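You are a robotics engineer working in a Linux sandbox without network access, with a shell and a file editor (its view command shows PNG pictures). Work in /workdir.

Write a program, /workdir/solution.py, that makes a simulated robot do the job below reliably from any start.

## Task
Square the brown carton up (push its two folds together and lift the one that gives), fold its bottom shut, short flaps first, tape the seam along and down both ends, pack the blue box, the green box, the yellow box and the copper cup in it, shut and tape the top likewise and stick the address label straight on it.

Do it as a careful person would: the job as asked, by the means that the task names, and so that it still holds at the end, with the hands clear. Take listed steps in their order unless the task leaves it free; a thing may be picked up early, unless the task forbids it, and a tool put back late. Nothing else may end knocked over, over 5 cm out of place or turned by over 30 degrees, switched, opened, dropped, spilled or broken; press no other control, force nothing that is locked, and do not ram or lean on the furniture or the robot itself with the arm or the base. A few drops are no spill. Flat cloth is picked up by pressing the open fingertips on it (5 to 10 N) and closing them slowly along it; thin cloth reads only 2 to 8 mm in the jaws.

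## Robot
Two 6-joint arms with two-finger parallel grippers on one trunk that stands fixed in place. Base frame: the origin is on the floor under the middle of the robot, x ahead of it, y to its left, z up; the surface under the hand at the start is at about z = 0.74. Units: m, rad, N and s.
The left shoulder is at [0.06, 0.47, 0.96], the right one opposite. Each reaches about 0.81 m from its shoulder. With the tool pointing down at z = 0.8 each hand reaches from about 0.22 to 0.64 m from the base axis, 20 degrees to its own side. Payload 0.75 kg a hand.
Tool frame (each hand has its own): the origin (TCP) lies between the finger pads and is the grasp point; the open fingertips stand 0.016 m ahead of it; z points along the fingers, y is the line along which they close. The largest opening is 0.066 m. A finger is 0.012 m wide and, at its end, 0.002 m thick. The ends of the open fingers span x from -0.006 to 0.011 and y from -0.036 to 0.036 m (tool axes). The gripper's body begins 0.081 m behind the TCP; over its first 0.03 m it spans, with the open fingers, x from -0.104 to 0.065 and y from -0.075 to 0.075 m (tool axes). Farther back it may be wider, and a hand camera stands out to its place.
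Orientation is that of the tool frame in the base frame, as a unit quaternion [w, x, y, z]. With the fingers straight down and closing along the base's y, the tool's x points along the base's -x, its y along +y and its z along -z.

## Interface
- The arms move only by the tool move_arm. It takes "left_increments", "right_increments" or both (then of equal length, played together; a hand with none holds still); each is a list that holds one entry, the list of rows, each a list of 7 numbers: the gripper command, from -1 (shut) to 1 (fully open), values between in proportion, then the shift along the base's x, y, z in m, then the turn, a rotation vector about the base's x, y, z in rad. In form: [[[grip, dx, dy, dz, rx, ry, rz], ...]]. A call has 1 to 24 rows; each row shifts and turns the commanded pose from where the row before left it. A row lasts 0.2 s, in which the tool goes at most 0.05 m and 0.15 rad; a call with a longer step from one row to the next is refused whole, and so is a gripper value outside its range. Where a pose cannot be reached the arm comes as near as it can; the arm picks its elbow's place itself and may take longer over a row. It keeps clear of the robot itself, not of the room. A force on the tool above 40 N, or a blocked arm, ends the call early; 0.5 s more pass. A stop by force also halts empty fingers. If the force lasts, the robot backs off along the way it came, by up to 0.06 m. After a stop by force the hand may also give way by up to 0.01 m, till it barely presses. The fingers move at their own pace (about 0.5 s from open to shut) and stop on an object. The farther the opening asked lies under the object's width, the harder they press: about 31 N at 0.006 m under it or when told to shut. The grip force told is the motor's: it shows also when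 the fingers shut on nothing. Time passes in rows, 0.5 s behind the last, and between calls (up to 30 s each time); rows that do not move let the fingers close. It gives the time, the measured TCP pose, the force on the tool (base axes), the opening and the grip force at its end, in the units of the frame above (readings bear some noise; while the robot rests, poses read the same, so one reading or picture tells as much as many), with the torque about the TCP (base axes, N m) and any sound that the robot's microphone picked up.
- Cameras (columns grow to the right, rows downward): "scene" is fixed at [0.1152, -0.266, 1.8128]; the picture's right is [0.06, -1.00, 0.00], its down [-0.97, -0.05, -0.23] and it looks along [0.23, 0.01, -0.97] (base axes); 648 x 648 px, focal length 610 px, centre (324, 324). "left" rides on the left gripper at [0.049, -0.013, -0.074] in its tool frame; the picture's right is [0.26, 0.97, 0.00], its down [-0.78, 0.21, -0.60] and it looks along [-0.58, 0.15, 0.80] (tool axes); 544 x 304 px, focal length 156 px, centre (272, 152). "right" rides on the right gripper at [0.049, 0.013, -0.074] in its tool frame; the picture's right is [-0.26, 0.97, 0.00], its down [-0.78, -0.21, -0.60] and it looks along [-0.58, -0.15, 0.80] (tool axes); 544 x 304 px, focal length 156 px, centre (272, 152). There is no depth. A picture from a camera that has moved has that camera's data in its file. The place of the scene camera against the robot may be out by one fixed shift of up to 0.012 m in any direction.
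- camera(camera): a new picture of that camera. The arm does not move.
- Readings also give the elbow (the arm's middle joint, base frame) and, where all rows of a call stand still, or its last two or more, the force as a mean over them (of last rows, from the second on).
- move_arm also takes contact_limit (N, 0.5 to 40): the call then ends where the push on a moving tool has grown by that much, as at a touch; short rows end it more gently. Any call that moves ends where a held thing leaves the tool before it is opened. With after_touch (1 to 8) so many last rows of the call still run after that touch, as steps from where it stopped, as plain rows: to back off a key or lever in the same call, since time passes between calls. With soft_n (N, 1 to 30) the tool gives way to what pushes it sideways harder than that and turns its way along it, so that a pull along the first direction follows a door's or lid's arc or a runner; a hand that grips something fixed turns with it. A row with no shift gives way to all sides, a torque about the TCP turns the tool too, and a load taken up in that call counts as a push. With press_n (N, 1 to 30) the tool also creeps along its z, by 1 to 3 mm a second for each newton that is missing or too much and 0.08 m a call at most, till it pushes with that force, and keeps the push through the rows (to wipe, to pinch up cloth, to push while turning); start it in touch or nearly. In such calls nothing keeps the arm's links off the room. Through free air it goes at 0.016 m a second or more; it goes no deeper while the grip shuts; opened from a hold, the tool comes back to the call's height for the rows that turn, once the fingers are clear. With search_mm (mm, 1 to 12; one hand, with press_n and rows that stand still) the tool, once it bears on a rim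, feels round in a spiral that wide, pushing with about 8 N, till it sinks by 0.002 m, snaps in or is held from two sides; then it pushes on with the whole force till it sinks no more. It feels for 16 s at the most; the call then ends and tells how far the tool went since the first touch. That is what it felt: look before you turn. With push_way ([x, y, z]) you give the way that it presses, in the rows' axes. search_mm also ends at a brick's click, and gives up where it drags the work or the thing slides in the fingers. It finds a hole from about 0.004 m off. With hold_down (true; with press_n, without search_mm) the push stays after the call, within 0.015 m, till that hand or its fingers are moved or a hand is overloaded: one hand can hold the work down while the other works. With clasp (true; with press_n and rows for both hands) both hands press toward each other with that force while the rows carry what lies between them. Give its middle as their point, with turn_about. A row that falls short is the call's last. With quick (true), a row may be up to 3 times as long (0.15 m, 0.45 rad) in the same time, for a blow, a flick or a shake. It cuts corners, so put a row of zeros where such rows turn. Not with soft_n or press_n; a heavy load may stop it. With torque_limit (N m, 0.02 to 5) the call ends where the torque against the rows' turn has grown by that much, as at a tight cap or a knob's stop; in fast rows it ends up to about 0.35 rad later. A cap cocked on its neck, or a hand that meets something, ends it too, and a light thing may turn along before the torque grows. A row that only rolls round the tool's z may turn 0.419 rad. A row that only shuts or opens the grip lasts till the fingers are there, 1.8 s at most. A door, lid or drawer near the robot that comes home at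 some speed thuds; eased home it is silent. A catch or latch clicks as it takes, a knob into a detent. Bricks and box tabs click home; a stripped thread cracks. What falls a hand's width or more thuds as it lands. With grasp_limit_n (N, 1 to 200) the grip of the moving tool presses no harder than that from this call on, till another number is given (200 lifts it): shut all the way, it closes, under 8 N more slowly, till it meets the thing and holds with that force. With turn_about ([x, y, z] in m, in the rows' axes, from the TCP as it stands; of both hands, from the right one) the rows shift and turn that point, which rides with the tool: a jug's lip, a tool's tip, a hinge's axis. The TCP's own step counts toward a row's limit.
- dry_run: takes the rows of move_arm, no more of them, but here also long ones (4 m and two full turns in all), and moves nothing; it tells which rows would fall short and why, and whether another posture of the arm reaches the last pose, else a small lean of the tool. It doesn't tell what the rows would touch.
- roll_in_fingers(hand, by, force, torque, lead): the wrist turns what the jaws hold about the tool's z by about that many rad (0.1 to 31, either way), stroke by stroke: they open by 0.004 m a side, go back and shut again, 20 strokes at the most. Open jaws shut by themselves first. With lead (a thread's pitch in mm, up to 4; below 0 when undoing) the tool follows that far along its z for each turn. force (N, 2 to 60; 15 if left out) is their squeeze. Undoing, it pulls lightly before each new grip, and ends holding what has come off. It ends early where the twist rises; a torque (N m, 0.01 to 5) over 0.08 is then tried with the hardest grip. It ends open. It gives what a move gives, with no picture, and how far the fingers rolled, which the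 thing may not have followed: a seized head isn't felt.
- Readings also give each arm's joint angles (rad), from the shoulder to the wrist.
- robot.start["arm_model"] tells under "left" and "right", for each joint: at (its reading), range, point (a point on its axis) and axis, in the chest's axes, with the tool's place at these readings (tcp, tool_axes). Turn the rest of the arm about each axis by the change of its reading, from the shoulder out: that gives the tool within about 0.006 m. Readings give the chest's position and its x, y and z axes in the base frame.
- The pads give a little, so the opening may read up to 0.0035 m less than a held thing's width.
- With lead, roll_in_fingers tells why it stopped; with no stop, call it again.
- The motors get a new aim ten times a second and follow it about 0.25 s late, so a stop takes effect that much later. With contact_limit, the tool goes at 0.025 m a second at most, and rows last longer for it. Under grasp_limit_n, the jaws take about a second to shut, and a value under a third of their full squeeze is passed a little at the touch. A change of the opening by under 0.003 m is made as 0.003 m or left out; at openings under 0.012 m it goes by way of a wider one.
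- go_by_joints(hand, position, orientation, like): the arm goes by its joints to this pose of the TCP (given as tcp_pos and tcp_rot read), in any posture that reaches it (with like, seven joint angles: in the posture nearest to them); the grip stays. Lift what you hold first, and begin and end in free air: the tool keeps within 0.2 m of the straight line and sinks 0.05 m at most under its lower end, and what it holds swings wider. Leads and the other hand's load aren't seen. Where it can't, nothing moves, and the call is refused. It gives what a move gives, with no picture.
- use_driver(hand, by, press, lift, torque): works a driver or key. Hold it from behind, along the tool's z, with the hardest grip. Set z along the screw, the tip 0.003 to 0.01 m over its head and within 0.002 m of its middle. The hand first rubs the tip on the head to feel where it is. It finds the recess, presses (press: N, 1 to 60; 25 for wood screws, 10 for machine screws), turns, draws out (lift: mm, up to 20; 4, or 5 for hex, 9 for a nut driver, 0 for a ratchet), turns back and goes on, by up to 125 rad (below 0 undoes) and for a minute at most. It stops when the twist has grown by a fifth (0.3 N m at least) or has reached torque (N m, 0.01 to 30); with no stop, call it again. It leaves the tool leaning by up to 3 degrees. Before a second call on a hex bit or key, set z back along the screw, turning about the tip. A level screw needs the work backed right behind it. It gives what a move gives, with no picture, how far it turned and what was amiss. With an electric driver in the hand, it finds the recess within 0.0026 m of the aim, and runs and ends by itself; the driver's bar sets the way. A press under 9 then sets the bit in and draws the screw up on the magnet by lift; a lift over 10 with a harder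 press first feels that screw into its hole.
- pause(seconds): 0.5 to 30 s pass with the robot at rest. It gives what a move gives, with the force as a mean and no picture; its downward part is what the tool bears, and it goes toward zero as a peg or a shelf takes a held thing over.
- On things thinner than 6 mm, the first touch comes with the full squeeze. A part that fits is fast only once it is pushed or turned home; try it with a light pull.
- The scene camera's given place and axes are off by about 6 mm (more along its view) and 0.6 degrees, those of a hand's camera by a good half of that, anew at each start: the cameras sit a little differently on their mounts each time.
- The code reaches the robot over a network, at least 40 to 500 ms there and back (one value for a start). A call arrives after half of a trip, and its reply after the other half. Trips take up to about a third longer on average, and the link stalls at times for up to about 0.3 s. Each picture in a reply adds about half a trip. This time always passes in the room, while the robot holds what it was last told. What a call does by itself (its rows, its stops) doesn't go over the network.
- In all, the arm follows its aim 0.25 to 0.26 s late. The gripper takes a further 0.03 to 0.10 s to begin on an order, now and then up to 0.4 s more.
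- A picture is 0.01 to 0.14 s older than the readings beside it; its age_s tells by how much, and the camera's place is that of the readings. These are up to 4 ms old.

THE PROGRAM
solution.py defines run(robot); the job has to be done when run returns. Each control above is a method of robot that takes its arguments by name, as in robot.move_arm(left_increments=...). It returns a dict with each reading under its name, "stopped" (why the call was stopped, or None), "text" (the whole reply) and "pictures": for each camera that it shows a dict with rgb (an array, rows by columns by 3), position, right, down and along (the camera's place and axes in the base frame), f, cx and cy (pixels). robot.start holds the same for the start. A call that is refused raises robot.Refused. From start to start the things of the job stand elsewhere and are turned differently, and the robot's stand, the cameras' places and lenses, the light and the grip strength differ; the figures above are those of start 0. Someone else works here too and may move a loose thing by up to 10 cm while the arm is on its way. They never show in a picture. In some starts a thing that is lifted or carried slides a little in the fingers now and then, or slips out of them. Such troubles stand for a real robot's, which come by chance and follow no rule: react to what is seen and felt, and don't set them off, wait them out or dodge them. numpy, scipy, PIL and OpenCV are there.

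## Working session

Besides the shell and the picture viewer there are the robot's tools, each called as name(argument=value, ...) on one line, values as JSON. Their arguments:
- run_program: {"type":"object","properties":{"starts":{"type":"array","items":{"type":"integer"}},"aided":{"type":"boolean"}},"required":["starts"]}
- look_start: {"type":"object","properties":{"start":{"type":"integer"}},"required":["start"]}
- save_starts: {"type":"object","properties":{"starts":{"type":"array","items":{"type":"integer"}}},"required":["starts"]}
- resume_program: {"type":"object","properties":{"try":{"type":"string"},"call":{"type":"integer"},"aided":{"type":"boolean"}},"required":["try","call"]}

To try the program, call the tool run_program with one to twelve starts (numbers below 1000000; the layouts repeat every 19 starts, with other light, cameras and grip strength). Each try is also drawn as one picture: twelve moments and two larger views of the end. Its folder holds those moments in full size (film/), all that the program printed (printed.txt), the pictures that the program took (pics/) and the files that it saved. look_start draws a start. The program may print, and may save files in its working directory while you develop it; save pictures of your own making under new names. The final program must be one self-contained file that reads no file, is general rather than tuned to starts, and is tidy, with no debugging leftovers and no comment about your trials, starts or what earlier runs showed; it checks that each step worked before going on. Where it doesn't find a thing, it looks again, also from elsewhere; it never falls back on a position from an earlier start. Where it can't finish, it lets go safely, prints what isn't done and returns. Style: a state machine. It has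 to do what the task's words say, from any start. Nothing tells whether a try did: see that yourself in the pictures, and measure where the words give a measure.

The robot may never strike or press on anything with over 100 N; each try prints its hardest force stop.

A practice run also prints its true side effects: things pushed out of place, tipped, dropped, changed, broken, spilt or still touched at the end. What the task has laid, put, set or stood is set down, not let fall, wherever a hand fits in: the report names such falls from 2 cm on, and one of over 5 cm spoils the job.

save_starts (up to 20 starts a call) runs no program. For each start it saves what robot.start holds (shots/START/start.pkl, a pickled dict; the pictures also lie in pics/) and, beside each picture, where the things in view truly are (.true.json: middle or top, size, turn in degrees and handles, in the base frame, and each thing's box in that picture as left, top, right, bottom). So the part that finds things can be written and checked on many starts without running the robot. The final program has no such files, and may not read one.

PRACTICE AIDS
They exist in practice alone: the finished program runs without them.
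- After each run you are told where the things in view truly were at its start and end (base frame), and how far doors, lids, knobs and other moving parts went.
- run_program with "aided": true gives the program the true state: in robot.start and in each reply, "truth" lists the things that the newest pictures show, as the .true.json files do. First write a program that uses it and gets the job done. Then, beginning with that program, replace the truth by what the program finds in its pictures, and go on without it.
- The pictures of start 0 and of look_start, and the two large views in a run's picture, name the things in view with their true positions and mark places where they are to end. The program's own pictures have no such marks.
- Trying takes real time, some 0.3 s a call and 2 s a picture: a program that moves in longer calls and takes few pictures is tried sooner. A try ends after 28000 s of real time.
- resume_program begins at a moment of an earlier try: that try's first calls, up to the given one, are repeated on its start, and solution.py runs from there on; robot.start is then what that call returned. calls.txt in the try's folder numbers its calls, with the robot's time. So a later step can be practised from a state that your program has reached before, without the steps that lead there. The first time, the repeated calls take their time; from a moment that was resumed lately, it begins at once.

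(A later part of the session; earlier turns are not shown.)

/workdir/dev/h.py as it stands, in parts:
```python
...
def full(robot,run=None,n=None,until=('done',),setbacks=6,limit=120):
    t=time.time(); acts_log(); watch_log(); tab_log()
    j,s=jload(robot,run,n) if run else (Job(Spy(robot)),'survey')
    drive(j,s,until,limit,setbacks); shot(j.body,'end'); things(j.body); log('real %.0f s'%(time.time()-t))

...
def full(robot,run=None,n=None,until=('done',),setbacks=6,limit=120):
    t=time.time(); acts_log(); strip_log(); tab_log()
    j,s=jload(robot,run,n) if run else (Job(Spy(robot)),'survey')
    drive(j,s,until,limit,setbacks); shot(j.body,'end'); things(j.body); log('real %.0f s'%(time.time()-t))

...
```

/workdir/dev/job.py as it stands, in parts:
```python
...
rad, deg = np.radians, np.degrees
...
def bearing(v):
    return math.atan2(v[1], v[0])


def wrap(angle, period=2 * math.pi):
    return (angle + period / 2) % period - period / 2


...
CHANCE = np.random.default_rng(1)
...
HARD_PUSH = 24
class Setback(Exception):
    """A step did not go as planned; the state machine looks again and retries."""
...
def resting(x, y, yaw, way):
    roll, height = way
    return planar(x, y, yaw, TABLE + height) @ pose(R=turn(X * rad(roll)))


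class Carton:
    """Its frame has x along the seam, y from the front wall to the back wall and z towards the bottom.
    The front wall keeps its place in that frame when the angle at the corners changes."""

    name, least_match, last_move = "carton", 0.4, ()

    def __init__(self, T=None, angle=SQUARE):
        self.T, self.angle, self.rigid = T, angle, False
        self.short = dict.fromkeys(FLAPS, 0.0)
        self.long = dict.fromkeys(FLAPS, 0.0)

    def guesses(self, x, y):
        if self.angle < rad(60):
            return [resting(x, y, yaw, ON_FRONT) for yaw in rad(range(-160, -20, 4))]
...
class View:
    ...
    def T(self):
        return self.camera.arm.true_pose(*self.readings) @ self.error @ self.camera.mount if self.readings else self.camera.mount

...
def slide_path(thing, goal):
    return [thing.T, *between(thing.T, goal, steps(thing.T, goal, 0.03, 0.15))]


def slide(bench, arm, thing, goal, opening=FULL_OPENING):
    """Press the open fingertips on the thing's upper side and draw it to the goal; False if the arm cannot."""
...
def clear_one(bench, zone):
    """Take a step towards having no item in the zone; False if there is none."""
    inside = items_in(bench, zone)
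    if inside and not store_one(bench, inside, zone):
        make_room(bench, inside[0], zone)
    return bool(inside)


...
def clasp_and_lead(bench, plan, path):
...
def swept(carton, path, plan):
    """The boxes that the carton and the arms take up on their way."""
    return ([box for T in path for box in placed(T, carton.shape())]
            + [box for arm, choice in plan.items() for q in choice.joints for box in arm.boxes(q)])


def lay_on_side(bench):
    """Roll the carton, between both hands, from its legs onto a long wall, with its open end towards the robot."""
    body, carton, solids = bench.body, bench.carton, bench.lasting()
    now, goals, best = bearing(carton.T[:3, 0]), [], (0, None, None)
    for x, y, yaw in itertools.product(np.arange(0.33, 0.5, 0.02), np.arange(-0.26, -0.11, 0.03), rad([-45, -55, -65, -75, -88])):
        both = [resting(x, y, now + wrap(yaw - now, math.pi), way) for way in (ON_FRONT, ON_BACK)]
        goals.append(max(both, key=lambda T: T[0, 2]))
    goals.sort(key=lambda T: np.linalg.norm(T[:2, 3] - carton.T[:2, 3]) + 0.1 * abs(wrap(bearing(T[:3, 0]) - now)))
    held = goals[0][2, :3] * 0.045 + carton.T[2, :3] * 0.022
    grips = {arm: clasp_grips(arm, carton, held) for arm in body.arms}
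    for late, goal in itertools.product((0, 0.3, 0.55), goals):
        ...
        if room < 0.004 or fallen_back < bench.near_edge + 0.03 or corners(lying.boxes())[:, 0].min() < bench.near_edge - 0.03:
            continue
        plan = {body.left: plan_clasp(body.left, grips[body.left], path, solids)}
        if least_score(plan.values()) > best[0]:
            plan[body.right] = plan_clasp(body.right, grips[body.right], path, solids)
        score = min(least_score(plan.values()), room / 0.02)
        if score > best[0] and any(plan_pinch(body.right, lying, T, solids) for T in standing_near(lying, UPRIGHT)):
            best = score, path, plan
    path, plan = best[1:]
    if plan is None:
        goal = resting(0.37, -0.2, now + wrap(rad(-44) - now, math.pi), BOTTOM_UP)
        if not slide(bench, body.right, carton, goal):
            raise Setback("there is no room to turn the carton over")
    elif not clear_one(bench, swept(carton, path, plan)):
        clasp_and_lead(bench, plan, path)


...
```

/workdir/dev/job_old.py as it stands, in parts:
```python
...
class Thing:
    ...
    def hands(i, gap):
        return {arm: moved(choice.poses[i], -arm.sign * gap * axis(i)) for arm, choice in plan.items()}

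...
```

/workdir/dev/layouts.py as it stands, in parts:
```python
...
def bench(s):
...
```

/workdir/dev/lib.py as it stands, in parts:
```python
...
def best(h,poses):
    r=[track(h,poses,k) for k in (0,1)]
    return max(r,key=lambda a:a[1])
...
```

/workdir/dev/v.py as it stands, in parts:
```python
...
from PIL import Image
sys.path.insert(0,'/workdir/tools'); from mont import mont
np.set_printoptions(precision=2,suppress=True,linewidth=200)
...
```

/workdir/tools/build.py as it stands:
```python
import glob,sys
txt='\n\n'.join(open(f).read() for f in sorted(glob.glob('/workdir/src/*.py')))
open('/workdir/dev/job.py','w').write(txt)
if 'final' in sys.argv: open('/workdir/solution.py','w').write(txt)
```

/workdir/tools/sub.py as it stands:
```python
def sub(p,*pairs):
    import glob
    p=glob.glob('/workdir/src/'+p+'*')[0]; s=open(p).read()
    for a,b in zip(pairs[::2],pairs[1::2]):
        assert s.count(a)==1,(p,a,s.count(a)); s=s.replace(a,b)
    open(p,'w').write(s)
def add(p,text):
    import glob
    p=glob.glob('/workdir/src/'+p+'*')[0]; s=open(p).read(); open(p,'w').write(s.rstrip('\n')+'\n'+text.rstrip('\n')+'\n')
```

```bash
cd /workdir && cat src/30_body.py src/55_items.py
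```

```text
# ---------------------------------------------------------------- motion

# An arm that pushes harder than this is not corrected any further that way.
HARD_PUSH = 24


class Setback(Exception):
    """A step did not go as planned; the state machine looks again and retries."""


class Body:
    """Moves the two arms and corrects for their sag by the readings."""

    def __init__(self, robot):
        self.robot = robot
        self.left, self.right = Arm("left"), Arm("right")
        self.arms = (self.left, self.right)
        self.heard = []
        self.note(robot.start)
        self.rebase(*self.arms)

    def note(self, reply):
        for arm in self.arms:
            if arm.side + "_tcp_pos" not in reply:
                continue
            w, x, y, z = reply[arm.side + "_tcp_rot"]
            arm.read_pose = pose(reply[arm.side + "_tcp_pos"], Rotation.from_quat([x, y, z, w]).as_matrix())
            arm.read_joints = np.delete(np.array(reply[arm.side + "_joint angles"], float), 2)
            arm.width = reply[arm.side + "_grip_width"]
            arm.force = np.array(reply[arm.side + "_wrist_force"])
            arm.moment = np.array(reply[arm.side + "_moment"])
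        for line in reply.get("text", "").splitlines():
            if line.startswith("heard"):
                self.heard += re.findall(r"\w+", line)[1:]

    def call(self, control, **arguments):
        try:
            reply = getattr(self.robot, control)(**arguments)
        except self.robot.Refused as refusal:
            raise Setback(f"the robot refused: {refusal}") from refusal
        self.note(reply)
        return reply

    def other(self, arm):
        return self.right if arm is self.left else self.left

    @staticmethod
    def rebase(*arms):
        """Take the measured pose as the one that was asked for."""
        for arm in arms:
            arm.told, arm.aim, arm.lead = arm.read_pose, arm.pose, np.zeros(6)

    @staticmethod
    def row(arm, shift=np.zeros(3), spin=np.zeros(3)):
        return [float(value) for value in (2 * arm.opening / FULL_OPENING - 1, *shift, *spin)]

    def play(self, tracks, **options):
        """Lead the arms through equally many poses each. False if the robot ended it early."""
        rows = {}
        for arm, poses in tracks.items():
            told = arm.as_read(poses)
            told[:, :3, 3] += arm.lead[:3]
            told[:, :3, :3] = turn(arm.lead[3:]) @ told[:, :3, :3]
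            before = np.concatenate([[arm.told], told[:-1]])
            rows[arm] = np.hstack([told[:, :3, 3] - before[:, :3, 3],
                                   turn_of(told[:, :3, :3] @ np.swapaxes(before[:, :3, :3], 1, 2))])
            arm.told, arm.aim = told[-1], poses[-1]
        parts = np.ceil(np.max([np.maximum(np.linalg.norm(r[:, :3], axis=1) / 0.048, np.linalg.norm(r[:, 3:], axis=1) / 0.145)
                                for r in rows.values()], 0) + 1e-9).astype(int)
        rows = {arm: np.repeat(r / parts[:, None], parts, 0) for arm, r in rows.items()}
        for first in range(0, parts.sum(), 24):
            reply = self.call("move_arm", **options, **{
                arm.side + "_increments": [[self.row(arm, r[:3], r[3:]) for r in all_rows[first:first + 24]]]
                for arm, all_rows in rows.items()})
            if reply["stopped"] or "out of reach" in reply["text"]:
                self.rebase(*tracks)
                return False
        return True

    def move(self, goals, pace=0.02, spin=0.1, fix=0, within=0.001, loose=None, **options):
        """Move arms together through their waypoints, then correct them up to fix times, but not along loose."""
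        paths = {arm: [arm.aim] + (list(goal) if isinstance(goal, list) else [goal]) for arm, goal in goals.items()}
        legs = range(len(next(iter(paths.values()))) - 1)
        counts = [max(steps(path[i], path[i + 1], pace, spin) for path in paths.values()) for i in legs]
        tracks = {arm: np.concatenate([between(path[i], path[i + 1], counts[i]) for i in legs])
                  for arm, path in paths.items()}
        if not self.play(tracks, **options):
            return False
        for _ in range(fix):
            off = []
            for arm in goals:
                shift, angle = arm.aim[:3, 3] - arm.pose[:3, 3], turn_of(arm.aim[:3, :3] @ arm.pose[:3, :3].T)
                if loose is not None:
                    shift -= loose * (shift @ loose)
                if np.linalg.norm(arm.force) > HARD_PUSH:
                    shift -= unit(arm.force) * min(shift @ unit(arm.force), 0)
                if np.linalg.norm(shift) > within or np.linalg.norm(angle) > 0.02:
                    arm.lead = arm.lead + np.r_[shift, angle * (np.linalg.norm(angle) > 0.012)]
                    arm.lead[:3] *= min(1, 0.045 / np.linalg.norm(arm.lead[:3]).clip(1e-9))
                    off.append(arm)
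            if off and not self.play({arm: arm.aim[None] for arm in off}):
                return False
        return True

    def go(self, goals, **options):
        """A move that has to run to its end."""
        if not self.move(goals, **options):
            raise Setback("a move was stopped")

    def shift(self, shifts, **options):
        return self.move({arm: moved(arm.aim, shift) for arm, shift in shifts.items()}, **options)

    def grip(self, arm, opening, **options):
        arm.opening = opening
        self.play({arm: np.tile(arm.aim, (3, 1, 1))}, **options)

    def press(self, arm, way, force, goals=(), wait=4, pace=0.003, **options):
        """Push along way with a steady force, for wait rows at rest and then on, across way, through the goals."""
        goals = [moved(goal, way * ((arm.aim - goal)[:3, 3] @ way)) for goal in goals]
        poses = np.concatenate([np.tile(arm.aim, (wait, 1, 1)), densify([arm.aim, *goals], pace, 0.04)[1:]])
        done = self.play({arm: poses}, press_n=force, push_way=[float(value) for value in way], **options)
        self.rebase(arm)
        return done

    def clasp(self, goals, force, within):
        """Lead what both hands hold between them. The robot keeps up the squeeze; each call makes good what the last has missed."""
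        axis = unit((goals[self.left] - goals[self.right])[:3, 3])
        for attempt in range(7):
            self.rebase(*self.arms)
            nearer = sum(arm.sign * (arm.aim - goal)[:3, 3] @ axis for arm, goal in goals.items()) / 2
            if nearer > 0.009:
                raise Setback("there is nothing between the hands")
            aims = {arm: moved(goal, arm.sign * nearer * axis) for arm, goal in goals.items()}
            miss = max(np.linalg.norm((aims[arm] - arm.aim)[:3, 3]) for arm in goals)
            if attempt and (miss < within or max(np.linalg.norm(np.cross(arm.force, axis)) for arm in goals) > HARD_PUSH):
                break
            self.go(aims, pace=0.003, spin=0.025, press_n=force, clasp=True)
        if miss > 0.012:
            raise Setback("the hands are held back")

    def back_off(self, arm):
        """Draw the hand up and out of whatever it has met, and in as far as keeps the arm from being stretched."""
        self.rebase(arm)
        self.shift({arm: Z * 0.02 - arm.aim[:3, 2] * 0.005}, pace=0.01)
        goal = moved(arm.aim, Z * np.clip(1.22 - arm.aim[2, 3], 0, 0.06) - flat(arm.aim[:3, 2]) * 0.02)
        drawn_in = [moved(goal, unit(flat(arm.shoulder - goal[:3, 3])) * way) for way in np.arange(0, 0.2, 0.01)]
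        self.move({arm: max(drawn_in, key=lambda T: min(arm.inverse(T, arm.flipped)[1], 0.025))}, fix=1, within=0.005)

    def reach(self, arm, choice, opening, solids):
        """Go through free air to the first pose of a chosen path."""
        self.grip(arm, opening)
        self.travel(arm, choice.joints[0], solids)
        self.go({arm: choice.poses[0]}, fix=1, within=0.003)

    def travel(self, arm, goal, solids, gently=False):
        """Go through free air to the joint angles goal. Gently, the wrist has to stay bent the same way;
        after a way that failed, the next is another one and is gone by the joints."""
        route = arm.route(goal, solids + self.other(arm).boxes())
        if route is None:
            raise Setback(f"no free way for the {arm.side} arm")
        gently, arm.route_failed = gently and not arm.route_failed, True
        for a, b in zip([arm.joints] + route, route):
            if not gently:
                tool = arm.forward(np.linspace(a, b, 9))[:, :3, 3]
                bow = np.linalg.norm(tool - np.linspace(tool[0], tool[-1], 9), axis=1).max()
                went = [self.go_by_joints(arm, q) for q in np.linspace(a, b, 2 + int(math.sqrt(bow / 0.02)))[1:]]
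                if went[-1]:
                    continue
                a = arm.joints
            if a[4] * b[4] < 0:
                raise Setback(f"the {arm.side} arm cannot bend its wrist over")
            self.go({arm: list(arm.forward(np.linspace(a, b, 2 + int(np.abs(b - a).max() / 0.07))[1:]))}, pace=0.03)
        arm.route_failed = False

    def go_by_joints(self, arm, q):
        """False if the robot refuses."""
        read = q - arm.offsets
        T = arm.reading(read)
        try:
            reply = self.call("go_by_joints", hand=arm.side, position=T[:3, 3].tolist(),
                              orientation=np.roll(Rotation.from_matrix(T[:3, :3]).as_quat(), 1).tolist(),
                              like=np.insert(read, 2, 0).tolist())
        except Setback:
            return False
        arm.told, arm.aim, arm.lead = T, arm.forward(q), np.zeros(6)
        if reply["stopped"]:
            self.rebase(arm)
            raise Setback(f"the {arm.side} arm was stopped on its way")
        return True
# ---------------------------------------------------------------- picking and placing

# Items that are in the way go to the left; from one arm to the other they go by way of the middle.
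STORE, HANDOVER = vec(0.34, 0.27, 0), vec(0.36, 0.04, 0)
ITEM_SPACINGS = (0.036, 0.02)
WORK_AREA = (planar(0.45, -0.25, 0), vec(0.3, 0.25, 0.05))


def azimuths(item):
    return rad(np.arange(0, 360, 20)) if item.round else (0, math.pi)


def any_grips(item):
    """Tool poses in the item's frame that take it by its middle, and their costs."""
    grips, costs = [], []
    askew = rad([(0, 0)] if item.round else [(0, 0), (10, 0), (-10, 0), (0, 15), (0, -15), (0, 25), (0, -25)])
    for azimuth, tilt, (roll, skew), flip in itertools.product(azimuths(item), rad([0, 15, 30, 45, 55]), askew, (0, math.pi)):
        if 2 * item.half[1] / math.cos(skew) + 0.012 * abs(skew) > FULL_OPENING - 0.01:
            continue
        way = heading(azimuth)
        height = max(item.half[2] - 0.02, 0.008 + 0.007 * math.sin(tilt) + 0.03 * abs(roll) - item.half[2])
        grip = tips_at(way * 0.008 * math.sin(tilt) + Z * height, turn(way * roll) @ leaning(way, tilt) @ turn(Z * flip))
        grips.append(planar(0, 0, skew, 0) @ grip)
        costs.append(0.3 * tilt + 2 * abs(roll) + 1.2 * abs(skew))
    return np.array(grips), np.array(costs)


def as_held(item, grip):
    """A box that is taken askew turns square between the closing fingers."""
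    return grip if item.round else planar(0, 0, -wrap(bearing(grip[:3, 1]) - SQUARE, math.pi), 0) @ grip


def open_for(item):
    return min(2 * item.half[1] + 0.024, FULL_OPENING)


def descents(down):
    """For each tool pose, the path that comes down to it."""
    above = down.copy()
    above[:, :3, 3] += Z * 0.05 - down[:, :3, 2] * 0.02
    return np.stack([above, down], 1)


def load_balls(item, grip):
    """The item as balls in the frame of the tool that holds it."""
    radius = np.linalg.norm(item.half[1:])
    centres = np.linspace(-1, 1, 3)[:, None] * X * max(item.half[0] - radius / 2, 0)
    return np.column_stack([apply(np.linalg.inv(grip), centres), np.full(3, radius)])


def check_hold(arm, item):
    if abs(arm.width - 2 * item.half[1]) > 0.008:
        raise Setback(f"the {item.name} is not between the fingers")


def take(bench, arm, item, grip, way):
    """Go over the item, look at it once more, grip it and lift it."""
    body, solids = bench.body, bench.solids(item)
    bench.park(body.other(arm))
    choice = arm.choose(descents(item.T @ grip[None]), 0, solids, open_for(item), (way,))
    if choice is None:
        raise Setback(f"the {item.name} is out of reach")
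    body.reach(arm, choice, open_for(item), solids + item.boxes())
    bench.look_closely(arm, item)
    down = item.T @ grip
    body.go({arm: moved(down, Z * 0.026 - down[:3, 2] * 0.005)}, fix=2, within=0.0015)
    body.go({arm: down}, pace=0.01, fix=2, within=0.0015)
    body.grip(arm, 0)
    check_hold(arm, item)
    arm.held = item, as_held(item, grip)
    arm.load = load_balls(*arm.held)
    body.go({arm: moved(down, Z * 0.06)}, pace=0.015, fix=1, within=0.005)
    check_hold(arm, item)


def set_down(body, arm, item, down):
    """Lower the held item to the tool pose down and open the fingers."""
    check_hold(arm, item)
    body.move({arm: moved(down, Z * 0.006)}, pace=0.01, fix=2, within=0.0015)
    body.move({arm: down}, pace=0.003, fix=1, within=0.0015)
    arm.load, arm.held = NO_LOAD, None
    body.grip(arm, min(2 * item.half[1] + 0.012, FULL_OPENING))


def free_places(bench, item, near, zone=()):
    """Poses for the item with ample room all round it, then with less; the nearest to a point first."""
    solids = bench.solids(item) + zone
    for least, most in zip(ITEM_SPACINGS, (np.inf, *ITEM_SPACINGS)):
        spots = bench.spots[solids.distance(bench.spots + Z * 0.01) > item.half[1] + least]
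        spots = sorted(spots, key=lambda spot: np.linalg.norm(flat(spot - near)))
        poses = (item.at(x, y, yaw) for x, y, _ in spots for yaw in rad([0, 90] if item.round else [0, 60, 120, 30, 90, 150]))
        for T in itertools.islice((T for T in poses if least < solids.gap([(T, item.half)]) <= most), 200):
            yield T
            yield T @ pose(R=turn(Z * math.pi))


def plan_transfer(bench, item, goals):
    """The arm, the grip and the way down with which the item gets to the first of the goals that it can."""
    solids, (grips, costs) = bench.solids(item), any_grips(item)
    worth = {(arm, way): arm.rate(descents(item.T @ grips), solids, open_for(item), (way,))[0] - costs
             for way in (False, True) for arm in bench.body.arms}
    held = np.array([as_held(item, grip) for grip in grips])
    for goal in goals if any(np.isfinite(scores).any() for scores in worth.values()) else ():
        for (arm, way), scores in worth.items():
            able = np.flatnonzero(np.isfinite(scores) & (scores > scores.max() - 0.3))
            choice = len(able) and arm.choose(descents(goal @ held[able]), scores.max() - scores[able], solids, open_for(item), (way,))
            if choice and choice.score > 0.5:
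                return arm, grips[able[choice.index]], choice
    return None


def deliver(bench, arm, choice):
    body, (item, grip) = bench.body, arm.held
    body.travel(arm, choice.joints[0], bench.solids(item), gently=True)
    item.T, item.stuck = choice.poses[1] @ np.linalg.inv(grip), False
    set_down(body, arm, item, choice.poses[1])
    body.go({arm: choice.poses[0]}, fix=1, within=0.005)


def let_go(bench, arm, keep=False):
    """Get the hand clear. An item that it holds is set down at a free place; with keep, the fingers stay shut."""
    body = bench.body
    body.rebase(arm)
    if arm.held and abs(arm.width - 2 * arm.held[0].half[1]) > 0.008:
        arm.held = None
    if not keep and not arm.held:
        arm.load = NO_LOAD
        body.grip(arm, min(arm.width + 0.012, FULL_OPENING))
    if not arm.parked:
        body.back_off(arm)
    if arm.held:
        item, grip = arm.held
        choice = next(filter(None, (arm.choose(descents(T @ grip[None]), 0, bench.solids(item), open_for(item), (arm.flipped,))
                                    for T in free_places(bench, item, item.T[:3, 3]))), None)
        if choice is None:
            raise Setback(f"there is no place for the {item.name}")
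        deliver(bench, arm, choice)


def transfer(bench, item, goals):
    """Carry the item to one of the goals, or else nearer to where both arms can get at it; False if it cannot be moved."""
    def from_handover(T):
        return np.linalg.norm(flat(T[:3, 3] - HANDOVER))

    nearer = (T for T in free_places(bench, item, HANDOVER) if from_handover(T) < from_handover(item.T) - 0.03)
    plan = plan_transfer(bench, item, goals) or plan_transfer(bench, item, nearer)
    if plan:
        arm, grip, choice = plan
        take(bench, arm, item, grip, choice.joints[0, 4] < 0)
        deliver(bench, arm, choice)
    return bool(plan)


def store_one(bench, items, zone):
    """Move one of the items to the side, out of the zone; False if none of them can be moved."""
    return any(transfer(bench, item, free_places(bench, item, STORE, zone)) for item in sorted(items, key=lambda item: -item.T[1, 3]))


def slide_path(thing, goal):
    return [thing.T, *between(thing.T, goal, steps(thing.T, goal, 0.03, 0.15))]


def slide(bench, arm, thing, goal, opening=FULL_OPENING):
    """Press the open fingertips on the thing's upper side and draw it to the goal; False if the arm cannot."""
    body, paths, costs = bench.body, [], []
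    for azimuth, tilt in itertools.product(rad(np.arange(0, 360, 15)), rad([0, 20, 40, 55])):
        R = leaning(heading(azimuth), tilt)
        grip = np.linalg.inv(thing.T) @ tips_at(apply(thing.T, thing.top) + Z * 0.006 * math.sin(tilt), R)
        if thing is bench.carton or abs(grip[1, 1]) * opening / 2 < thing.half[1] - 0.007:
            path = [T @ grip for T in slide_path(thing, goal)]
            paths.append([moved(path[0], Z * 0.05), *path, moved(path[-1], Z * 0.05)])
            costs.append(0.3 * tilt)
    choice = arm.choose(paths, np.array(costs), bench.solids(thing), opening) if paths else None
    if choice is None:
        return False
    bench.park(body.other(arm))
    body.reach(arm, choice, opening, bench.solids())
    bench.confirm(thing)
    body.go({arm: moved(choice.poses[1], Z * 0.003)}, pace=0.01, fix=2, within=0.0015)
    body.press(arm, -Z, 9, choice.poses[2:-1], pace=0.008)
    for _ in range(2):
        body.press(arm, -Z, 9, [choice.poses[-2]], wait=1, pace=0.008)
    thing.T = goal
    body.go({arm: moved(arm.aim, Z * (choice.poses[-1] - arm.aim)[2, 3])}, fix=1, within=0.005)
    return True


def taking_score(bench, item, extra=()):
    """How well a hand could take the item, were the carton and the other items out of its way."""
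    solids, (grips, costs) = bench.solids(bench.carton, *bench.items) + extra, any_grips(item)
    return max(arm.rate(descents(item.T @ grips), solids, open_for(item))[0].max() for arm in bench.body.arms)


def draw_nearer(bench, item):
    """Slide a box that cannot be gripped to where it can; False if there is no such way."""
    solids, (grips, costs) = bench.solids(item), any_grips(item)
    for far, way, spin in itertools.product((0.03, 0.06, 0.09), rad([180, 210, 150, 240, 120]), rad([0, -30, 30, -60, 60])):
        goal = moved(item.T @ pose(R=turn(Z * spin)), heading(way) * far)
        if solids.gap([(T, item.half) for T in slide_path(item, goal)[1:]]) > 0.006:
            for arm in bench.body.arms:
                choice = arm.choose(descents(goal @ grips), costs, solids, open_for(item))
                if choice and choice.score > 0.6 and slide(bench, arm, item, goal, 0.045):
                    return True
    return False


def make_room(bench, item, zone):
    """For an item that no hand can get at: move a neighbour away, or else the item itself."""
    around = [(item.T, item.half + 0.03)]
    neighbours = [other for other in bench.items if other is not item and Solids(around).gap(other.boxes()) < 0.03]
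    if not store_one(bench, neighbours, zone + around) and (item.round or not draw_nearer(bench, item)):
        item.stuck = True
        raise Setback(f"there is no way to move the {item.name}")


def items_in(bench, zone):
    return [item for item in bench.items if Solids(zone).gap(item.boxes()) < 0.014]


def clear_one(bench, zone):
    """Take a step towards having no item in the zone; False if there is none."""
    inside = items_in(bench, zone)
    if inside and not store_one(bench, inside, zone):
        make_room(bench, inside[0], zone)
    return bool(inside)
```

```bash
cd /workdir && cp -r src /tmp/src_ctx21 && grep -n "CHANCE" src/*.py | head && cat > /tmp/e1.py <<'EOF'
import sys; sys.path.insert(0,'/workdir/tools')
from sub import *
sub('40', '''    name, least_match, last_move = "carton", 0.4, ()
''', '''    name, least_match, last_move, stuck = "carton", 0.4, (), False
''')
sub('30', '''            if attempt and (miss < within or max(np.linalg.norm(np.cross(arm.force, axis)) for arm in goals) > HARD_PUSH):
                break
''', '''            pushing = max(np.linalg.norm(np.cross(arm.force, axis)) for arm in goals) > HARD_PUSH
            if attempt and (miss < within or pushing):
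                break
''', '''        if miss > 0.012:
''', '''        if miss > (0.012 if pushing else 0.018):
''')
sub('60', '''def lay_on_side(bench):
    """Roll the carton, between both hands, from its legs onto a long wall, with its open end towards the robot."""
    body, carton, solids''', '''def plan_rolling(bench):
    """The carton's path from its legs onto a long wall, with its open end towards the robot, and how both hands keep to it."""
    body, carton, solids''', '''    path, plan = best[1:]
    if plan is None:
        goal = resting(0.37, -0.2, now + wrap(rad(-44) - now, math.pi), BOTTOM_UP)
        if not slide(bench, body.right, carton, goal):
            raise Setback("there is no room to turn the carton over")
    elif not clear_one(bench, swept(carton, path, plan)):
        clasp_and_lead(bench, plan, path)
''', '''    return best[1:]


def lay_on_side(bench):
    """Roll the carton over between both hands. Where that cannot be done or has failed, first slide it to a better place."""
    carton, now = bench.carton, bearing(bench.carton.T[:3, 0])
    path, plan = (None, None) if carton.stuck else plan_rolling(bench)
    if plan is None:
        goal = resting(CHANCE.uniform(0.35, 0.39), CHANCE.uniform(-0.2, -0.16), now + wrap(rad(-44) - now, math.pi), BOTTOM_UP)
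        if not clear_one(bench, swept(carton, slide_path(carton, goal), {})):
            carton.stuck = False
            if not slide(bench, bench.body.right, carton, goal):
                raise Setback("there is no room to turn the carton over")
    elif not clear_one(bench, swept(carton, path, plan)):
        carton.stuck = True
        clasp_and_lead(bench, plan, path)
        carton.stuck = False
''')
EOF
python3 /tmp/e1.py && python3 tools/build.py && cat > solution.py <<'EOF'
import sys; sys.path.insert(0,'/workdir/dev')
from h import *
def run(robot):
    import job
    orig = job.lay_on_side
    first = [True]
    def lay(bench):
        if first[0]:
            bench.carton.stuck = True; first[0] = False
        return orig(bench)
    job.lay_on_side = lay
    n = [0]
    origpack = job.pack
    def stop(*a):
        raise SystemExit
    job.pack = stop
    try:
        full(robot,'171_start133',747,until=('done',))
    except SystemExit:
        print('reached packing')
EOF
grep -n "def full" -A45 dev/h.py | head -80
```

```text
src/20_arm.py:25:CHANCE = np.random.default_rng(1)
src/20_arm.py:222:        winding = [[raised(start + (goal - start) * part, CHANCE.uniform(0, 0.3)) + CHANCE.normal(0, 0.25, 6)
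src/20_arm.py:223:                    for part in (CHANCE.uniform(0, 0.4), CHANCE.uniform(0.6, 1))] for _ in range(150)]
src/50_bench.py:98:            target = np.clip(thing.T[:3, 3] + CHANCE.normal(0, spread, 3), (0.3, -0.45, TABLE), (0.55, 0.35, TABLE))
src/50_bench.py:206:            way = heading(bearing(target - arm.shoulder) + CHANCE.uniform(-1.6, 1.6))
src/50_bench.py:207:            R = leaning(way, CHANCE.uniform(0, 0.9)) @ turn(Z * CHANCE.uniform(-1.5, 1.5))
src/50_bench.py:209:            T = pose(target + sight * CHANCE.uniform(0.14, 0.26) / min(sight[2], -0.5), R)
147:def full(robot,run=None,n=None,until=('done',),setbacks=6,limit=120):
148-    t=time.time(); acts_log(); watch_log(); tab_log()
149-    j,s=jload(robot,run,n) if run else (Job(Spy(robot)),'survey')
150-    drive(j,s,until,limit,setbacks); shot(j.body,'end'); things(j.body); log('real %.0f s'%(time.time()-t))
151-
152-def flap_trace(j,pics=(),cam='scene'):
153-    w=j.bench; b=j.body; F=np.linalg.inv(w.carton.seam_frame); k=[0]
154-    def fn():
155-        T=b.robot.truth; e='bottom' if w.carton.upper_end==BOTTOM else 'top'; o='top' if e=='bottom' else 'bottom'
156-        fl=lambda e:' '.join(f"{T[n]['now']:.0f}" if n in T else '-' for x in('front','back','left','right') for n in[f'brown carton {x} {e} flap'])
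157-        c=T['brown carton']; log(' ',k[0],b.robot.n,'L',mm(apply(F,b.left.tip)),'R',mm(apply(F,b.right.tip)),'|',fl(e),'|',fl(o),'| c',mm(apply(F,vec(*c['centre']))),'y%.0f t%s'%(c['yaw'],c['tilt']))
158-        if k[0] in pics: shot(b,f'k{k[0]}',cam)
159-        k[0]+=1
160-    return trace(b,fn),fn
161-
162-def arm_trace(j,arms=None):
163-    b=j.body; k=[0]
164-    def fn():
165-        c=b.robot.truth.get('brown carton',{})
166-        log(k[0],b.robot.n,*[f"{a.side[0]} e{mm(a.pose[:3,3]-a.aim[:3,3])} ld{mm(a.lead[:3])} F{ff(a.force)} |" for a in arms or b.arms],mm(c.get('centre',0)),c.get('yaw'),c.get('tilt')); k[0]+=1
167-    return trace(b,fn),fn
168-
169-def gun_state(j,tag=''):
170-    w=j.bench; a=j.body.right; w.glance(); h=J.watch_gun(w); G=np.linalg.inv(w.carton.seam_frame)@a.pose@h; d=G[:3,0]
171-    log(j.body.robot.n,tag,'roller',mm(apply(G,ROLLER)),'lean %.0f'%deg(math.atan2(d[0],-d[2])),'sw %.0f'%deg(swing_of(h)),'F',ff(w.carton.seam_frame[:3,:3].T@a.force),'C',mm(w.carton.T[:2,3]),'%.0f'%deg(bearing(w.carton.T[:3,0])))
172-
173-def square_trace(j,pics=()):
174-    """after each move: right fingertip (lower one) and left fingertip in the table frame of the carton as planned, true angle/tilt/shift"""
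175-    w=j.bench; b=j.body; F=np.linalg.inv(table_frame(w.carton)); k=[0]; c0=vec(*b.robot.truth['brown carton']['centre'])
176-    def fn():
177-        T=b.robot.truth; c=T['brown carton']; r=b.right; tips=[apply(F@r.pose,FINGERTIP+Y*s*r.width/2) for s in(1,-1)]; low=min(tips,key=lambda p:p[2])
178-        a=[t['now'] for n,t in T.items() if n.endswith('left wall') and 'now' in t]
179-        log(k[0],b.robot.n,'R',mm(low),'F',ff(F[:3,:3]@r.force),'| L',mm(apply(F,b.left.tip)),'F',ff(F[:3,:3]@b.left.force),'| a',a and round(a[0]),'c',mm(F[:3,:3]@(vec(*c['centre'])-c0)),'y%.0f t%s'%(c['yaw'],c['tilt']))
180-        if k[0] in pics: shot(b,f'k{k[0]}'); shot(b,f'r{k[0]}','right'); shot(b,f'l{k[0]}','left')
181-        k[0]+=1
182-    return trace(b,fn)
183-
184-def roller_state(j,look=True):
185-    w=j.bench; a=j.body.right; h=WG(w) if look else w.gun.hold; G=np.linalg.inv(w.carton.seam_frame)@a.pose@h; d=G[:3,0]; ax=-G[:3,2]
186-    return '(%s) ln%.0f tl%.0f yw%.0f sw%.0f'%(mm(apply(G,ROLLER)),deg(math.atan2(d[0],-d[2])),deg(math.asin(ax[2])),deg(math.atan2(-ax[0],ax[1])),deg(swing_of(h)))
187-WG=J.watch_gun
188-def heard(b):
189-    h,b.heard=b.heard,[]; return ''.join(x[0] for x in h) or '-'
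190-
191-def pick(robot,*cands):
192-    """the (run, call) among the candidates whose clock matches this resume"""
--
216:def full(robot,run=None,n=None,until=('done',),setbacks=6,limit=120):
217-    t=time.time(); acts_log(); strip_log(); tab_log()
218-    j,s=jload(robot,run,n) if run else (Job(Spy(robot)),'survey')
219-    drive(j,s,until,limit,setbacks); shot(j.body,'end'); things(j.body); log('real %.0f s'%(time.time()-t))
220-
221-def clasp_trace(j,pics=()):
222-    """per move, for each hand: tip in the true carton's frame (along, across, up), error and force along the axis (+ = squeezed)"""
223-    b=j.body; w=j.bench; cl=J.clasp_and_lead
224-    def traced(bench,plan,goal):
225-        k=[0]
226-        log('goal',mm(goal[:2,3]),'%.0f'%deg(bearing(goal[:3,0])),'n',len(plan[b.left].poses),*[f'{a.side[0]} z%s'%ff(100*(bench.carton.T[:3,:3].T@plan[a].poses[1][:3,2])) for a in b.arms])
227-        def fn():
228-            T=b.robot.truth; ax=unit(b.left.tip-b.right.tip); c=T['brown carton']; o=[]
229-            for a in b.arms:
230-                e=a.pose[:3,3]-a.aim[:3,3]; s=-a.sign; ea=e@ax*s; fa=a.force@ax*s
231-                o.append(f"{a.side[0]} e{ea*1e3:.0f}/{1e3*np.linalg.norm(e-ax*(e@ax)):.0f} ld{1e3*a.lead[:3]@ax*s:.0f}/{1e3*np.linalg.norm(a.lead[:3]-ax*(a.lead[:3]@ax)):.0f} F{fa:.0f}/{np.linalg.norm(a.force-ax*(a.force@ax)):.0f} r{deg(np.linalg.norm(turn_of(a.pose[:3,:3]@a.aim[:3,:3].T))):.0f}")
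232-            mid=(b.left.tip+b.right.tip)/2
233-            log(k[0],b.robot.n,*o,'gap %.0f'%(1e3*np.linalg.norm(b.left.tip-b.right.tip)),'d %.0f'%(1e3*np.linalg.norm(mid-vec(*c['centre']))),'y%.0f/%.0f t%s'%(c['yaw'],wrap(deg(bearing(ax))+90,180)-90,c['tilt']))
234-            if k[0] in pics: shot(b,f'k{k[0]}')
235-            k[0]+=1
236-        cf=Bench.confirm
237-        def confirm(s,t): cf(s,t); trace(b,fn)
238-        Bench.confirm=confirm
239-        try: cl(bench,plan,goal)
240-        except Setback as e: log('SETBACK',e)
241-        shot(b,'after'); raise SystemExit
242-    J.clasp_and_lead=traced
243-def until_exit(j,s):
244-    try:
245-        for _ in range(6): s=getattr(j,s)()
246-    except SystemExit: pass
247-def clasp_log(j,stop=True):
248-    b=j.body; cl=Body.clasp; lead=J.clasp_and_lead
```

resume_program(try="171_start133", call=747, aided=true)

```text
start 133: the program ran to its end; ended at 1378 s after 132 calls; force stops 0; side effects: none; picture: runs/177_start133/film.png
truly, at the start (base frame, m): brown carton middle [0.371, -0.263, 0.742], turned -81.0 degrees; blue box middle [0.393, 0.156, 0.756], turned 113.0 degrees; brown carton inside top [0.327, -0.271, 0.818], turned -81.0 degrees; green box middle [0.287, -0.033, 0.754], turned 15.0 degrees; yellow box middle [0.393, -0.022, 0.752], turned 109.0 degrees; copper cup middle [0.239, 0.062, 0.761], turned 165.0 degrees; address label middle [0.525, 0.078, 0.815], turned -94.0 degrees; brown carton back wall middle [0.395, -0.411, 0.751], turned to 178.0 degrees (shut 90.0, open 0.0); brown carton back bottom flap middle [0.308, -0.426, 0.751], turned to 0.0 degrees (shut 90.0, open 0.0); brown carton back top flap middle [0.483, -0.396, 0.751], turned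 to 0.0 degrees (shut 90.0, open 0.0); brown carton front bottom flap middle [0.283, -0.278, 0.742], turned to 0.0 degrees (shut 90.0, open 0.0); brown carton left wall middle [0.365, -0.229, 0.748], turned to 2.0 degrees (shut 90.0, open 0.0); brown carton left bottom flap middle [0.281, -0.243, 0.748], turned to 0.0 degrees (shut 90.0, open 0.0); brown carton front top flap middle [0.458, -0.249, 0.742], turned to 0.0 degrees (shut 90.0, open 0.0); brown carton left top flap middle [0.449, -0.215, 0.748], turned to 0.0 degrees (shut 90.0, open 0.0); label feeder middle [0.551, 0.076, 0.777], turned -94.0 degrees
truly, at the end (base frame, m): brown carton middle [0.429, -0.125, 0.792], turned -7.0 degrees; blue box middle [0.393, 0.156, 0.756], turned 113.0 degrees; brown carton inside top [0.42, -0.201, 0.748], turned -7.0 degrees; green box middle [0.269, 0.202, 0.754], turned 120.0 degrees; yellow box middle [0.34, 0.276, 0.752], turned 0.0 degrees; copper cup middle [0.435, 0.273, 0.761], turned 153.0 degrees; address label middle [0.525, 0.078, 0.815], turned -94.0 degrees; red tape gun middle [0.405, -0.601, 0.769], turned 5.0 degrees; brown carton back top flap middle [0.417, -0.273, 0.882], turned to 6.1 degrees (shut 90.0, open 0.0)
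truly, parts that move: brown carton back wall turns from 90 (shut) to 0 (open) degrees: 178 at the start, 92.6 to 178 on the way, 92.6 at the end; brown carton back bottom flap turns from 90 (shut) to 0 (open) degrees: 0 at the start, 0 to 90.1 on the way, 89.5 at the end; brown carton back top flap turns from 90 (shut) to 0 (open) degrees: 0 at the start, 0 to 6.2 on the way, 6.1 at the end; brown carton front bottom flap turns from 90 (shut) to 0 (open) degrees: 0 at the start, 0 to 90.1 on the way, 89.8 at the end; brown carton left wall turns from 90 (shut) to 0 (open) degrees: 2 at the start, 2 to 87.5 on the way, 87.4 at the end; brown carton left bottom flap turns from 90 (shut) to 0 (open) degrees: 0 at the start, 0 to 89.8 on the way, 89.7 at the end; brown carton front top flap turns from 90 (shut) to 0 (open) degrees: 0 at the start, -7.2 to 1 on the way, -1.4 at the end; brown carton left top flap turns from 90 (shut) to 0 (open) degrees: 0 at the start, 0 to 0.1 on the way, 0.1 at the end
reached packing
```

```bash
cd /workdir && sed -n 1,146p dev/h.py | cut -c1-220; cat tools/build.py tools/bs
```

```text
from job import *
import job as J, pickle, time
from PIL import Image
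np.set_printoptions(precision=4,suppress=True,linewidth=200)
LOG=open('log.txt','w')
def log(*a): print(*a,file=LOG,flush=True)
def mm(v): return ','.join(f'{x*1000:.0f}' for x in np.ravel(v))
def ff(v): return ','.join(f'{x:.0f}' for x in v)
class Spy:
    def __init__(s,robot,n=0): s.r=robot; s.n=n; s.truth={}; s.start=robot.start; s.Refused=robot.Refused; s.take(robot.start)
    def take(s,r):
        for t in r.get('truth') or []: s.truth[t['name']]=t
    def __getattr__(s,name):
        def f(**k):
            try: r=getattr(s.r,name)(**k)
            except s.Refused as e: log('  refused',s.n,name,str(e)[:90]); raise
            s.n+=1; s.take(r); s.last=r
            if r.get('stopped') or 'out of reach' in r['text']: log('  !',s.n,name,(r.get('stopped') or '')[:90],[l[:170] for l in r['text'].split('\n') if 'out of reach' in l])
            if 'heard' in r['text']: log('   ',s.n,[l for l in r['text'].split('\n') if 'heard' in l])
            return r
        return f
def shot(b,name=None,cam='scene'):
    b.robot.truth={k:v for k,v in b.robot.truth.items() if not k.startswith('brown')}
    r=b.call('camera',camera=cam); P=r['pictures'][cam]
    if name: Image.fromarray(P['rgb']).save(f'p_{name}.png'); pickle.dump(dict(P=P,truth=r.get('truth'),q={a.side:a.read_joints for a in b.arms},w={a.side:a.width for a in b.arms}),open(f'p_{name}.pkl','wb'))
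    return P
def cent(b,tag=''):
    log(b.robot.n,tag,' '.join(f"{''.join(w[0] if w!='back' else 'k' for w in n.split()[2:]) or 'c'}({mm(t['centre'])})"+(f"={t['now']:.0f}" if 'now' in t else f"y{t['yaw']:.0f}t{t['tilt']}") for n,t in sorted(b.robot.tr
def things(b,tag=''):
    log(b.robot.n,tag,' '.join(f"{n.split()[0]}({mm(t['centre'])})y{t['yaw']:.0f}t{t['tilt']}" for n,t in sorted(b.robot.truth.items()) if n.split()[0] in('blue','green','yellow','copper','address')))
def st(b,a,tag=''): log(b.robot.n,tag,a.side[0],'p',mm(a.pose[:3,3]),'e',mm(a.pose[:3,3]-a.aim[:3,3]),'lead',mm(a.lead[:3]),'F',ff(a.force),'w',mm([a.width]))
def ck(b,name,**extra):
    r=b.robot; b.robot=None; pickle.dump((b,r.n,r.truth,extra),open(f'ck_{name}.pkl','wb')); b.robot=r; log('CK',name,r.n)
def load(robot,f):
    b,n,truth,extra=pickle.load(open('/workdir/runs/'+f,'rb')); b.robot=Spy(robot,n); b.robot.truth=truth; return b,extra
def tbox(b,*names):
    return [(planar(*t['centre'][:2],rad(t['yaw']),t['centre'][2]),np.array(t['size'])/2) for n,t in b.robot.truth.items() if n in names]
ITEMS=('blue box','green box','yellow box','copper cup')
def true_carton(b,T):
    """shift/turn the expected pose T onto the truth (front wall or other walls)"""
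    Tt=b.robot.truth; W={k:vec(*Tt['brown carton '+k+' wall']['centre']) for k in('left','right','back') if 'brown carton '+k+' wall' in Tt}
    if 'brown carton' in Tt: W['front']=vec(*Tt['brown carton']['centre']); yaw=rad(Tt['brown carton']['yaw'])
    else: yaw=bearing(W['right']-W['left'])
    T=planar(0,0,wrap(yaw-bearing(T[:3,0]),math.pi),0)@T; out=[]
    for k,c in W.items():
        offs=[s*T[:3,0]*.112 for s in(1,-1)] if k in('left','right') else [s*T[:3,1]*.0765 for s in(1,-1)]
        out.append([c-o for o in offs])
    best=min(itertools.product(*out),key=lambda cs:np.std(cs,0).sum()); T[:3,3]=np.mean(best,0); return T
def trace(b,fn):
    """call fn after every Body.move"""
    m=Body.move
    def move(s,*a,**k):
        r=m(s,*a,**k); fn(); return r
    p=Body.press
    def press(s,*a,**k):
        r=p(s,*a,**k); fn(); return r
    Body.press=press; Body.move=move; return lambda:(setattr(Body,'move',m),setattr(Body,'press',p))
FURNITURE=[ROBOT_PLATE]
def terr(w):
    Tt=w.body.robot.truth; out=[]
    for t in w.known():
        n={'carton':'brown carton','tape gun':'red tape gun'}.get(t.name,t.name)
        if n not in Tt: continue
        T=t.T@t.wall(True,-1) if t is w.carton else t.T@pose(X*.0965) if n=='leaflet' else t.T
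        out.append(f"{t.name[:4]}({mm(T[:2,3]-Tt[n]['centre'][:2])};{deg(wrap(bearing(t.T[:3,0])-rad(Tt[n]['yaw']+(90 if n in('label feeder','leaflet') else 0)),math.pi)):.0f})")
    return ' '.join(out)
def save(w,name,**extra):
    b=w.body; r=b.robot; b.robot=None; pickle.dump((w,r.n,r.truth,extra),open(f'ck_{name}.pkl','wb')); b.robot=r; log('CK',name,r.n)
def restore(robot,f):
    w,n,truth,extra=pickle.load(open('/workdir/runs/'+f,'rb')); w.body.robot=Spy(robot,n); w.body.robot.truth=truth; return w,extra
def overlay(w,view,name,things=None,scale=2):
    from v import draw
    Image.fromarray(draw(view,things or w.known(),scale)).save(f'p_{name}.png')

import traceback
def jsave(j,name,state):
    b=j.body; r=b.robot; b.robot=None; pickle.dump((j,r.n,r.truth,state),open(f'ck_{name}.pkl','wb')); b.robot=r
def jload(robot,run,n):
    import glob
    j,n,truth,state=pickle.load(open(glob.glob(f'/workdir/runs/{run}*/ck_{n}.pkl')[0],'rb')); j.body.robot=Spy(robot,n); j.body.robot.truth=truth; patch(j); return j,state
def status(j):
    w=j.bench; C=w.carton; Tt=j.body.robot.truth
    if C.T is None: return ''
    a=[t['now'] for n,t in Tt.items() if n.startswith('brown') and n.endswith('wall') and 'now' in t]
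    fl=lambda d:','.join(f'{deg(v):.0f}' for v in d.values())
    tf=' '.join(''.join(x[0] if x!='back' else 'k' for x in n.split()[2:4])+f"{t['now']:.0f}" for n,t in sorted(Tt.items()) if n.startswith('brown') and n.endswith('flap') and abs(t.get('now',0))>4)
    return f"C({mm(C.T[:2,3])}) y{deg(bearing(C.T[:3,0])):.0f} r{deg(math.atan2(C.T[2,1],C.T[2,2])):.0f} a{deg(C.angle):.0f}/{a and round(a[0])} s{fl(C.short)} l{fl(C.long)} [{tf}] err {terr(w).split()[0]}"
def drive(j,state,until,limit=14,setbacks=3,pics=False):
    w=j.bench; ref=Bench.refresh
    def refresh(s,*a,**k):
        try: v=ref(s,*a,**k)
        finally: log('   ',j.body.robot.n,'seen',status(j))
        if pics: overlay(w,v,str(j.body.robot.n))
        return v
    Bench.refresh=refresh; lk=Bench.look; last=[]
    def look(s,*a,**k):
        v=lk(s,*a,**k); last[:]=last[-1:]+[(v,{t.name:t.T for t in s.all},copy.deepcopy(vars(s.carton)))]; return v
    Bench.look=look
    for k in range(limit):
        n=j.body.robot.n; jsave(j,n,state)
        if state in until or not state: break
        log(n,state); t0=time.process_time()
        try: state=getattr(j,state)()
        except Setback as e:
            log('  SETBACK',j.body.robot.n,e,[f.name for f in traceback.extract_tb(e.__traceback__)][1:]); jsave(j,f'sb{j.body.robot.n}',last); last and overlay(w,last[-1][0],f'sv{j.body.robot.n}',scale=1); shot(j.body,f
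            if setbacks<=0: break
            try: state=j.recover(state)
            except Setback as e: log('  recover failed',e)
        except Exception: log(traceback.format_exc()[-900:]); break
    n=j.body.robot.n; jsave(j,n,state); log(n,'END',state,terr(w)); Bench.refresh=ref; Bench.look=lk
def walls(b,tag=''):
    T=b.robot.truth; out=[]
    for n,k in(('brown carton','f'),('brown carton left wall','l'),('brown carton right wall','r'),('brown carton back wall','k')):
        if n in T: out.append(f"{k}({mm(T[n]['centre'])})"+(f"={T[n]['now']:.0f}" if 'now' in T[n] else f"y{T[n]['yaw']:.0f}t{T[n]['tilt']}"))
    log(b.robot.n,tag,' '.join(out))
def watch_log():
    wg=J.watch_gun
    def watch(bench,*g):
        h=wg(bench,*g); a=bench.body.right; t=bench.body.robot.truth.get('red tape gun'); T=a.pose@h; G=np.linalg.inv(bench.carton.seam_frame)@T
        log('   gun',bench.body.robot.n,'swing %.0f'%deg(swing_of(h)),'rv',ff(deg(turn_of(h[:3,:3]@gun_in_hand(swing_of(h))[:3,:3].T))),'roller',mm(apply(G,ROLLER)),'pv',mm(apply(np.linalg.inv(h),GUN_PIVOT)[::2]),'err',m
        return h
    J.watch_gun=watch

def patch(j):
    for k,v in dict(strips=0,steps_done=1).items(): vars(j).setdefault(k,v)
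    for a in j.body.arms: vars(a).setdefault('held',None)
    vars(j.bench).setdefault('label',Thing("label",2*LABEL_HALF,WHITE))

def tab_log():
    ts=J.tape_shows
    def shows(view,carton,line):
        r=ts(view,carton,line); k=len([f for f in __import__('os').listdir('.') if f.startswith('p_tab')]); log('   tape',k,view.camera.name,''.join('#' if x else '.' for x in r))
        if view.camera.arm:
            P=np.array([[(line[0][0],a,-d) for a in np.arange(-.08,.08,.001)] for d in np.arange(-.01,.11,.001)])
            im=(sample(view.rgb,view.project(apply(carton.seam_frame,P)))*330).clip(0,255).astype(np.uint8); im[10::10,:6]=255; Image.fromarray(im).save(f'p_tab{k}.png')
        return r
    J.tape_shows=shows

def acts_log():
    import os
    def wrapf(n):
        f=getattr(J,n)
        def g(bench,*a,**k):
            log('  >',bench.body.robot.n,n,*[getattr(x,'name',None) or x.side for x in a if isinstance(x,(Arm,Thing,Carton))]); return f(bench,*a,**k)
        setattr(J,n,g)
    for n in 'slide raise_walls pinch_and_lead clasp_and_lead take true_up'.split(): wrapf(n)
import glob,sys
txt='\n\n'.join(open(f).read() for f in sorted(glob.glob('/workdir/src/*.py')))
open('/workdir/dev/job.py','w').write(txt)
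if 'final' in sys.argv: open('/workdir/solution.py','w').write(txt)
#!/bin/bash
for d in runs/$1*; do echo "== $(basename $d) tape x$(grep -c '^[0-9]* tape$' $d/log.txt) $(grep -h END $d/log.txt | cut -d' ' -f1-3)"; grep "SETBACK\|Error\|recover failed" $d/log.txt | sed "s/SETBACK //; s/'//g; s/pack, pack, pack/pack/" | cut -c1-130; done
```

```bash
cd /workdir && python3 - <<'EOF'
import ast,re,collections
src=open('dev/job.py').read()
t=ast.parse(src)
words=collections.Counter(re.findall(r'[A-Za-z_]\w*',src))
names=set()
for n in ast.walk(t):
    if isinstance(n,(ast.FunctionDef,ast.ClassDef)): names.add(n.name)
    if isinstance(n,ast.Name) and isinstance(n.ctx,ast.Store): names.add(n.id)
    if isinstance(n,ast.Attribute) and isinstance(n.ctx,ast.Store): names.add(n.attr)
    if isinstance(n,(ast.Import,ast.ImportFrom)):
        for a in n.names: names.add((a.asname or a.name).split('.')[0])
print([n for n in names if words[n]==1])
# attributes stored but never loaded
st={n.attr for n in ast.walk(t) if isinstance(n,ast.Attribute) and isinstance(n.ctx,ast.Store)}
ld={n.attr for n in ast.walk(t) if isinstance(n,ast.Attribute) and isinstance(n.ctx,ast.Load)}
print(st-ld)
# unused locals / params
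for f in ast.walk(t):
    if isinstance(f,ast.FunctionDef):
        s={n.id for n in ast.walk(f) if isinstance(n,ast.Name) and isinstance(n.ctx,ast.Store)}|{a.arg for a in f.args.args}
        l={n.id for n in ast.walk(f) if isinstance(n,ast.Name) and isinstance(n.ctx,ast.Load)}
        u=s-l-{'_','self'}
        if u: print(f.name,u)
print(max(len(l) for l in src.splitlines()), sum(len(l)>140 for l in src.splitlines()))
EOF
grep -n "#" src/*.py | grep -v "# -----" | cut -c1-200
```

```text
['ROLLER_HALF', '__add__', 'best_of', 'SIDES']
{'moment'}
taking_score {'costs'}
152 12
src/20_arm.py:8:# Pitched farther back, the elbow would come near the trunk.
src/20_arm.py:13:# The hand as balls (x, y, z, radius) in the tool frame; a finger's y counts from its pad.
src/30_body.py:3:# An arm that pushes harder than this is not corrected any further that way.
src/40_things.py:3:# A colour: its bounds in hue, saturation and brightness (the table has 1), and the mix of red, green and blue
src/40_things.py:4:# that drops at the edge of something that has it.
src/40_things.py:17:# What a thing looks like is given in parts: a unit shape, the matrix that sizes and places it, and a colour.
src/40_things.py:18:# A part without a colour only hides others.
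src/40_things.py:171:# How the carton rests: its roll about the seam, and the height of its middle over the table.
src/45_seeing.py:159:# Something that a fit may change: put(values) sets it, now holds its present values, spread tells how large they likely are.
src/55_items.py:3:# Items that are in the way go to the left; from one arm to the other they go by way of the middle.
src/58_squaring.py:3:# Angles of the walls: they gape enough for a finger; a flap can be pinched; the fold has been cracked;
src/58_squaring.py:4:# the tube can be stood up; the fence must go; pressed, they push the front wall out from under them; they stay square after.
src/58_squaring.py:8:# Half the length and width of the flat carton, and how far from its middle it bears on the table.
src/58_squaring.py:197:        # The hand sinks till its upper finger is on the top, which keeps the carton from tipping over the fence.
src/62_flaps.py:3:# The way of the shut fingertips round a short flap's hinge: inwards, upwards and their tilt. The card springs back
src/62_flaps.py:4:# by some 60 degrees, so the flap is bent that far into the carton.
src/62_flaps.py:10:# Long flaps that lean in by more than this are shut by the left hand alone.
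src/65_taping.py:7:# The gun swings nose down between the fingers, by this much when it is right for taping.
src/65_taping.py:12:# Places of the roller: along the seam, over it, and how far the gun leans the way it goes.
src/65_taping.py:22:# The roller's push; how far it may stray from its aim; its aims beside the seam, should the tape not take.
src/70_packing.py:4:# The hand fits into the carton only leaning, and with its fingertips no lower than this over the floor.
src/70_packing.py:6:# Beside the carton there has to be room in which the right arm can take an item.
src/70_packing.py:8:# The long wall that the hand leans towards, and the places along the carton at which an item goes down and stays.
src/70_packing.py:9:# On its way between them the green box sweeps the blue one to the end, where the hand cannot reach.
src/80_label.py:3:# The fingertips hold the label this far from its middle; it goes on the top this far from the seam, towards the front.
```

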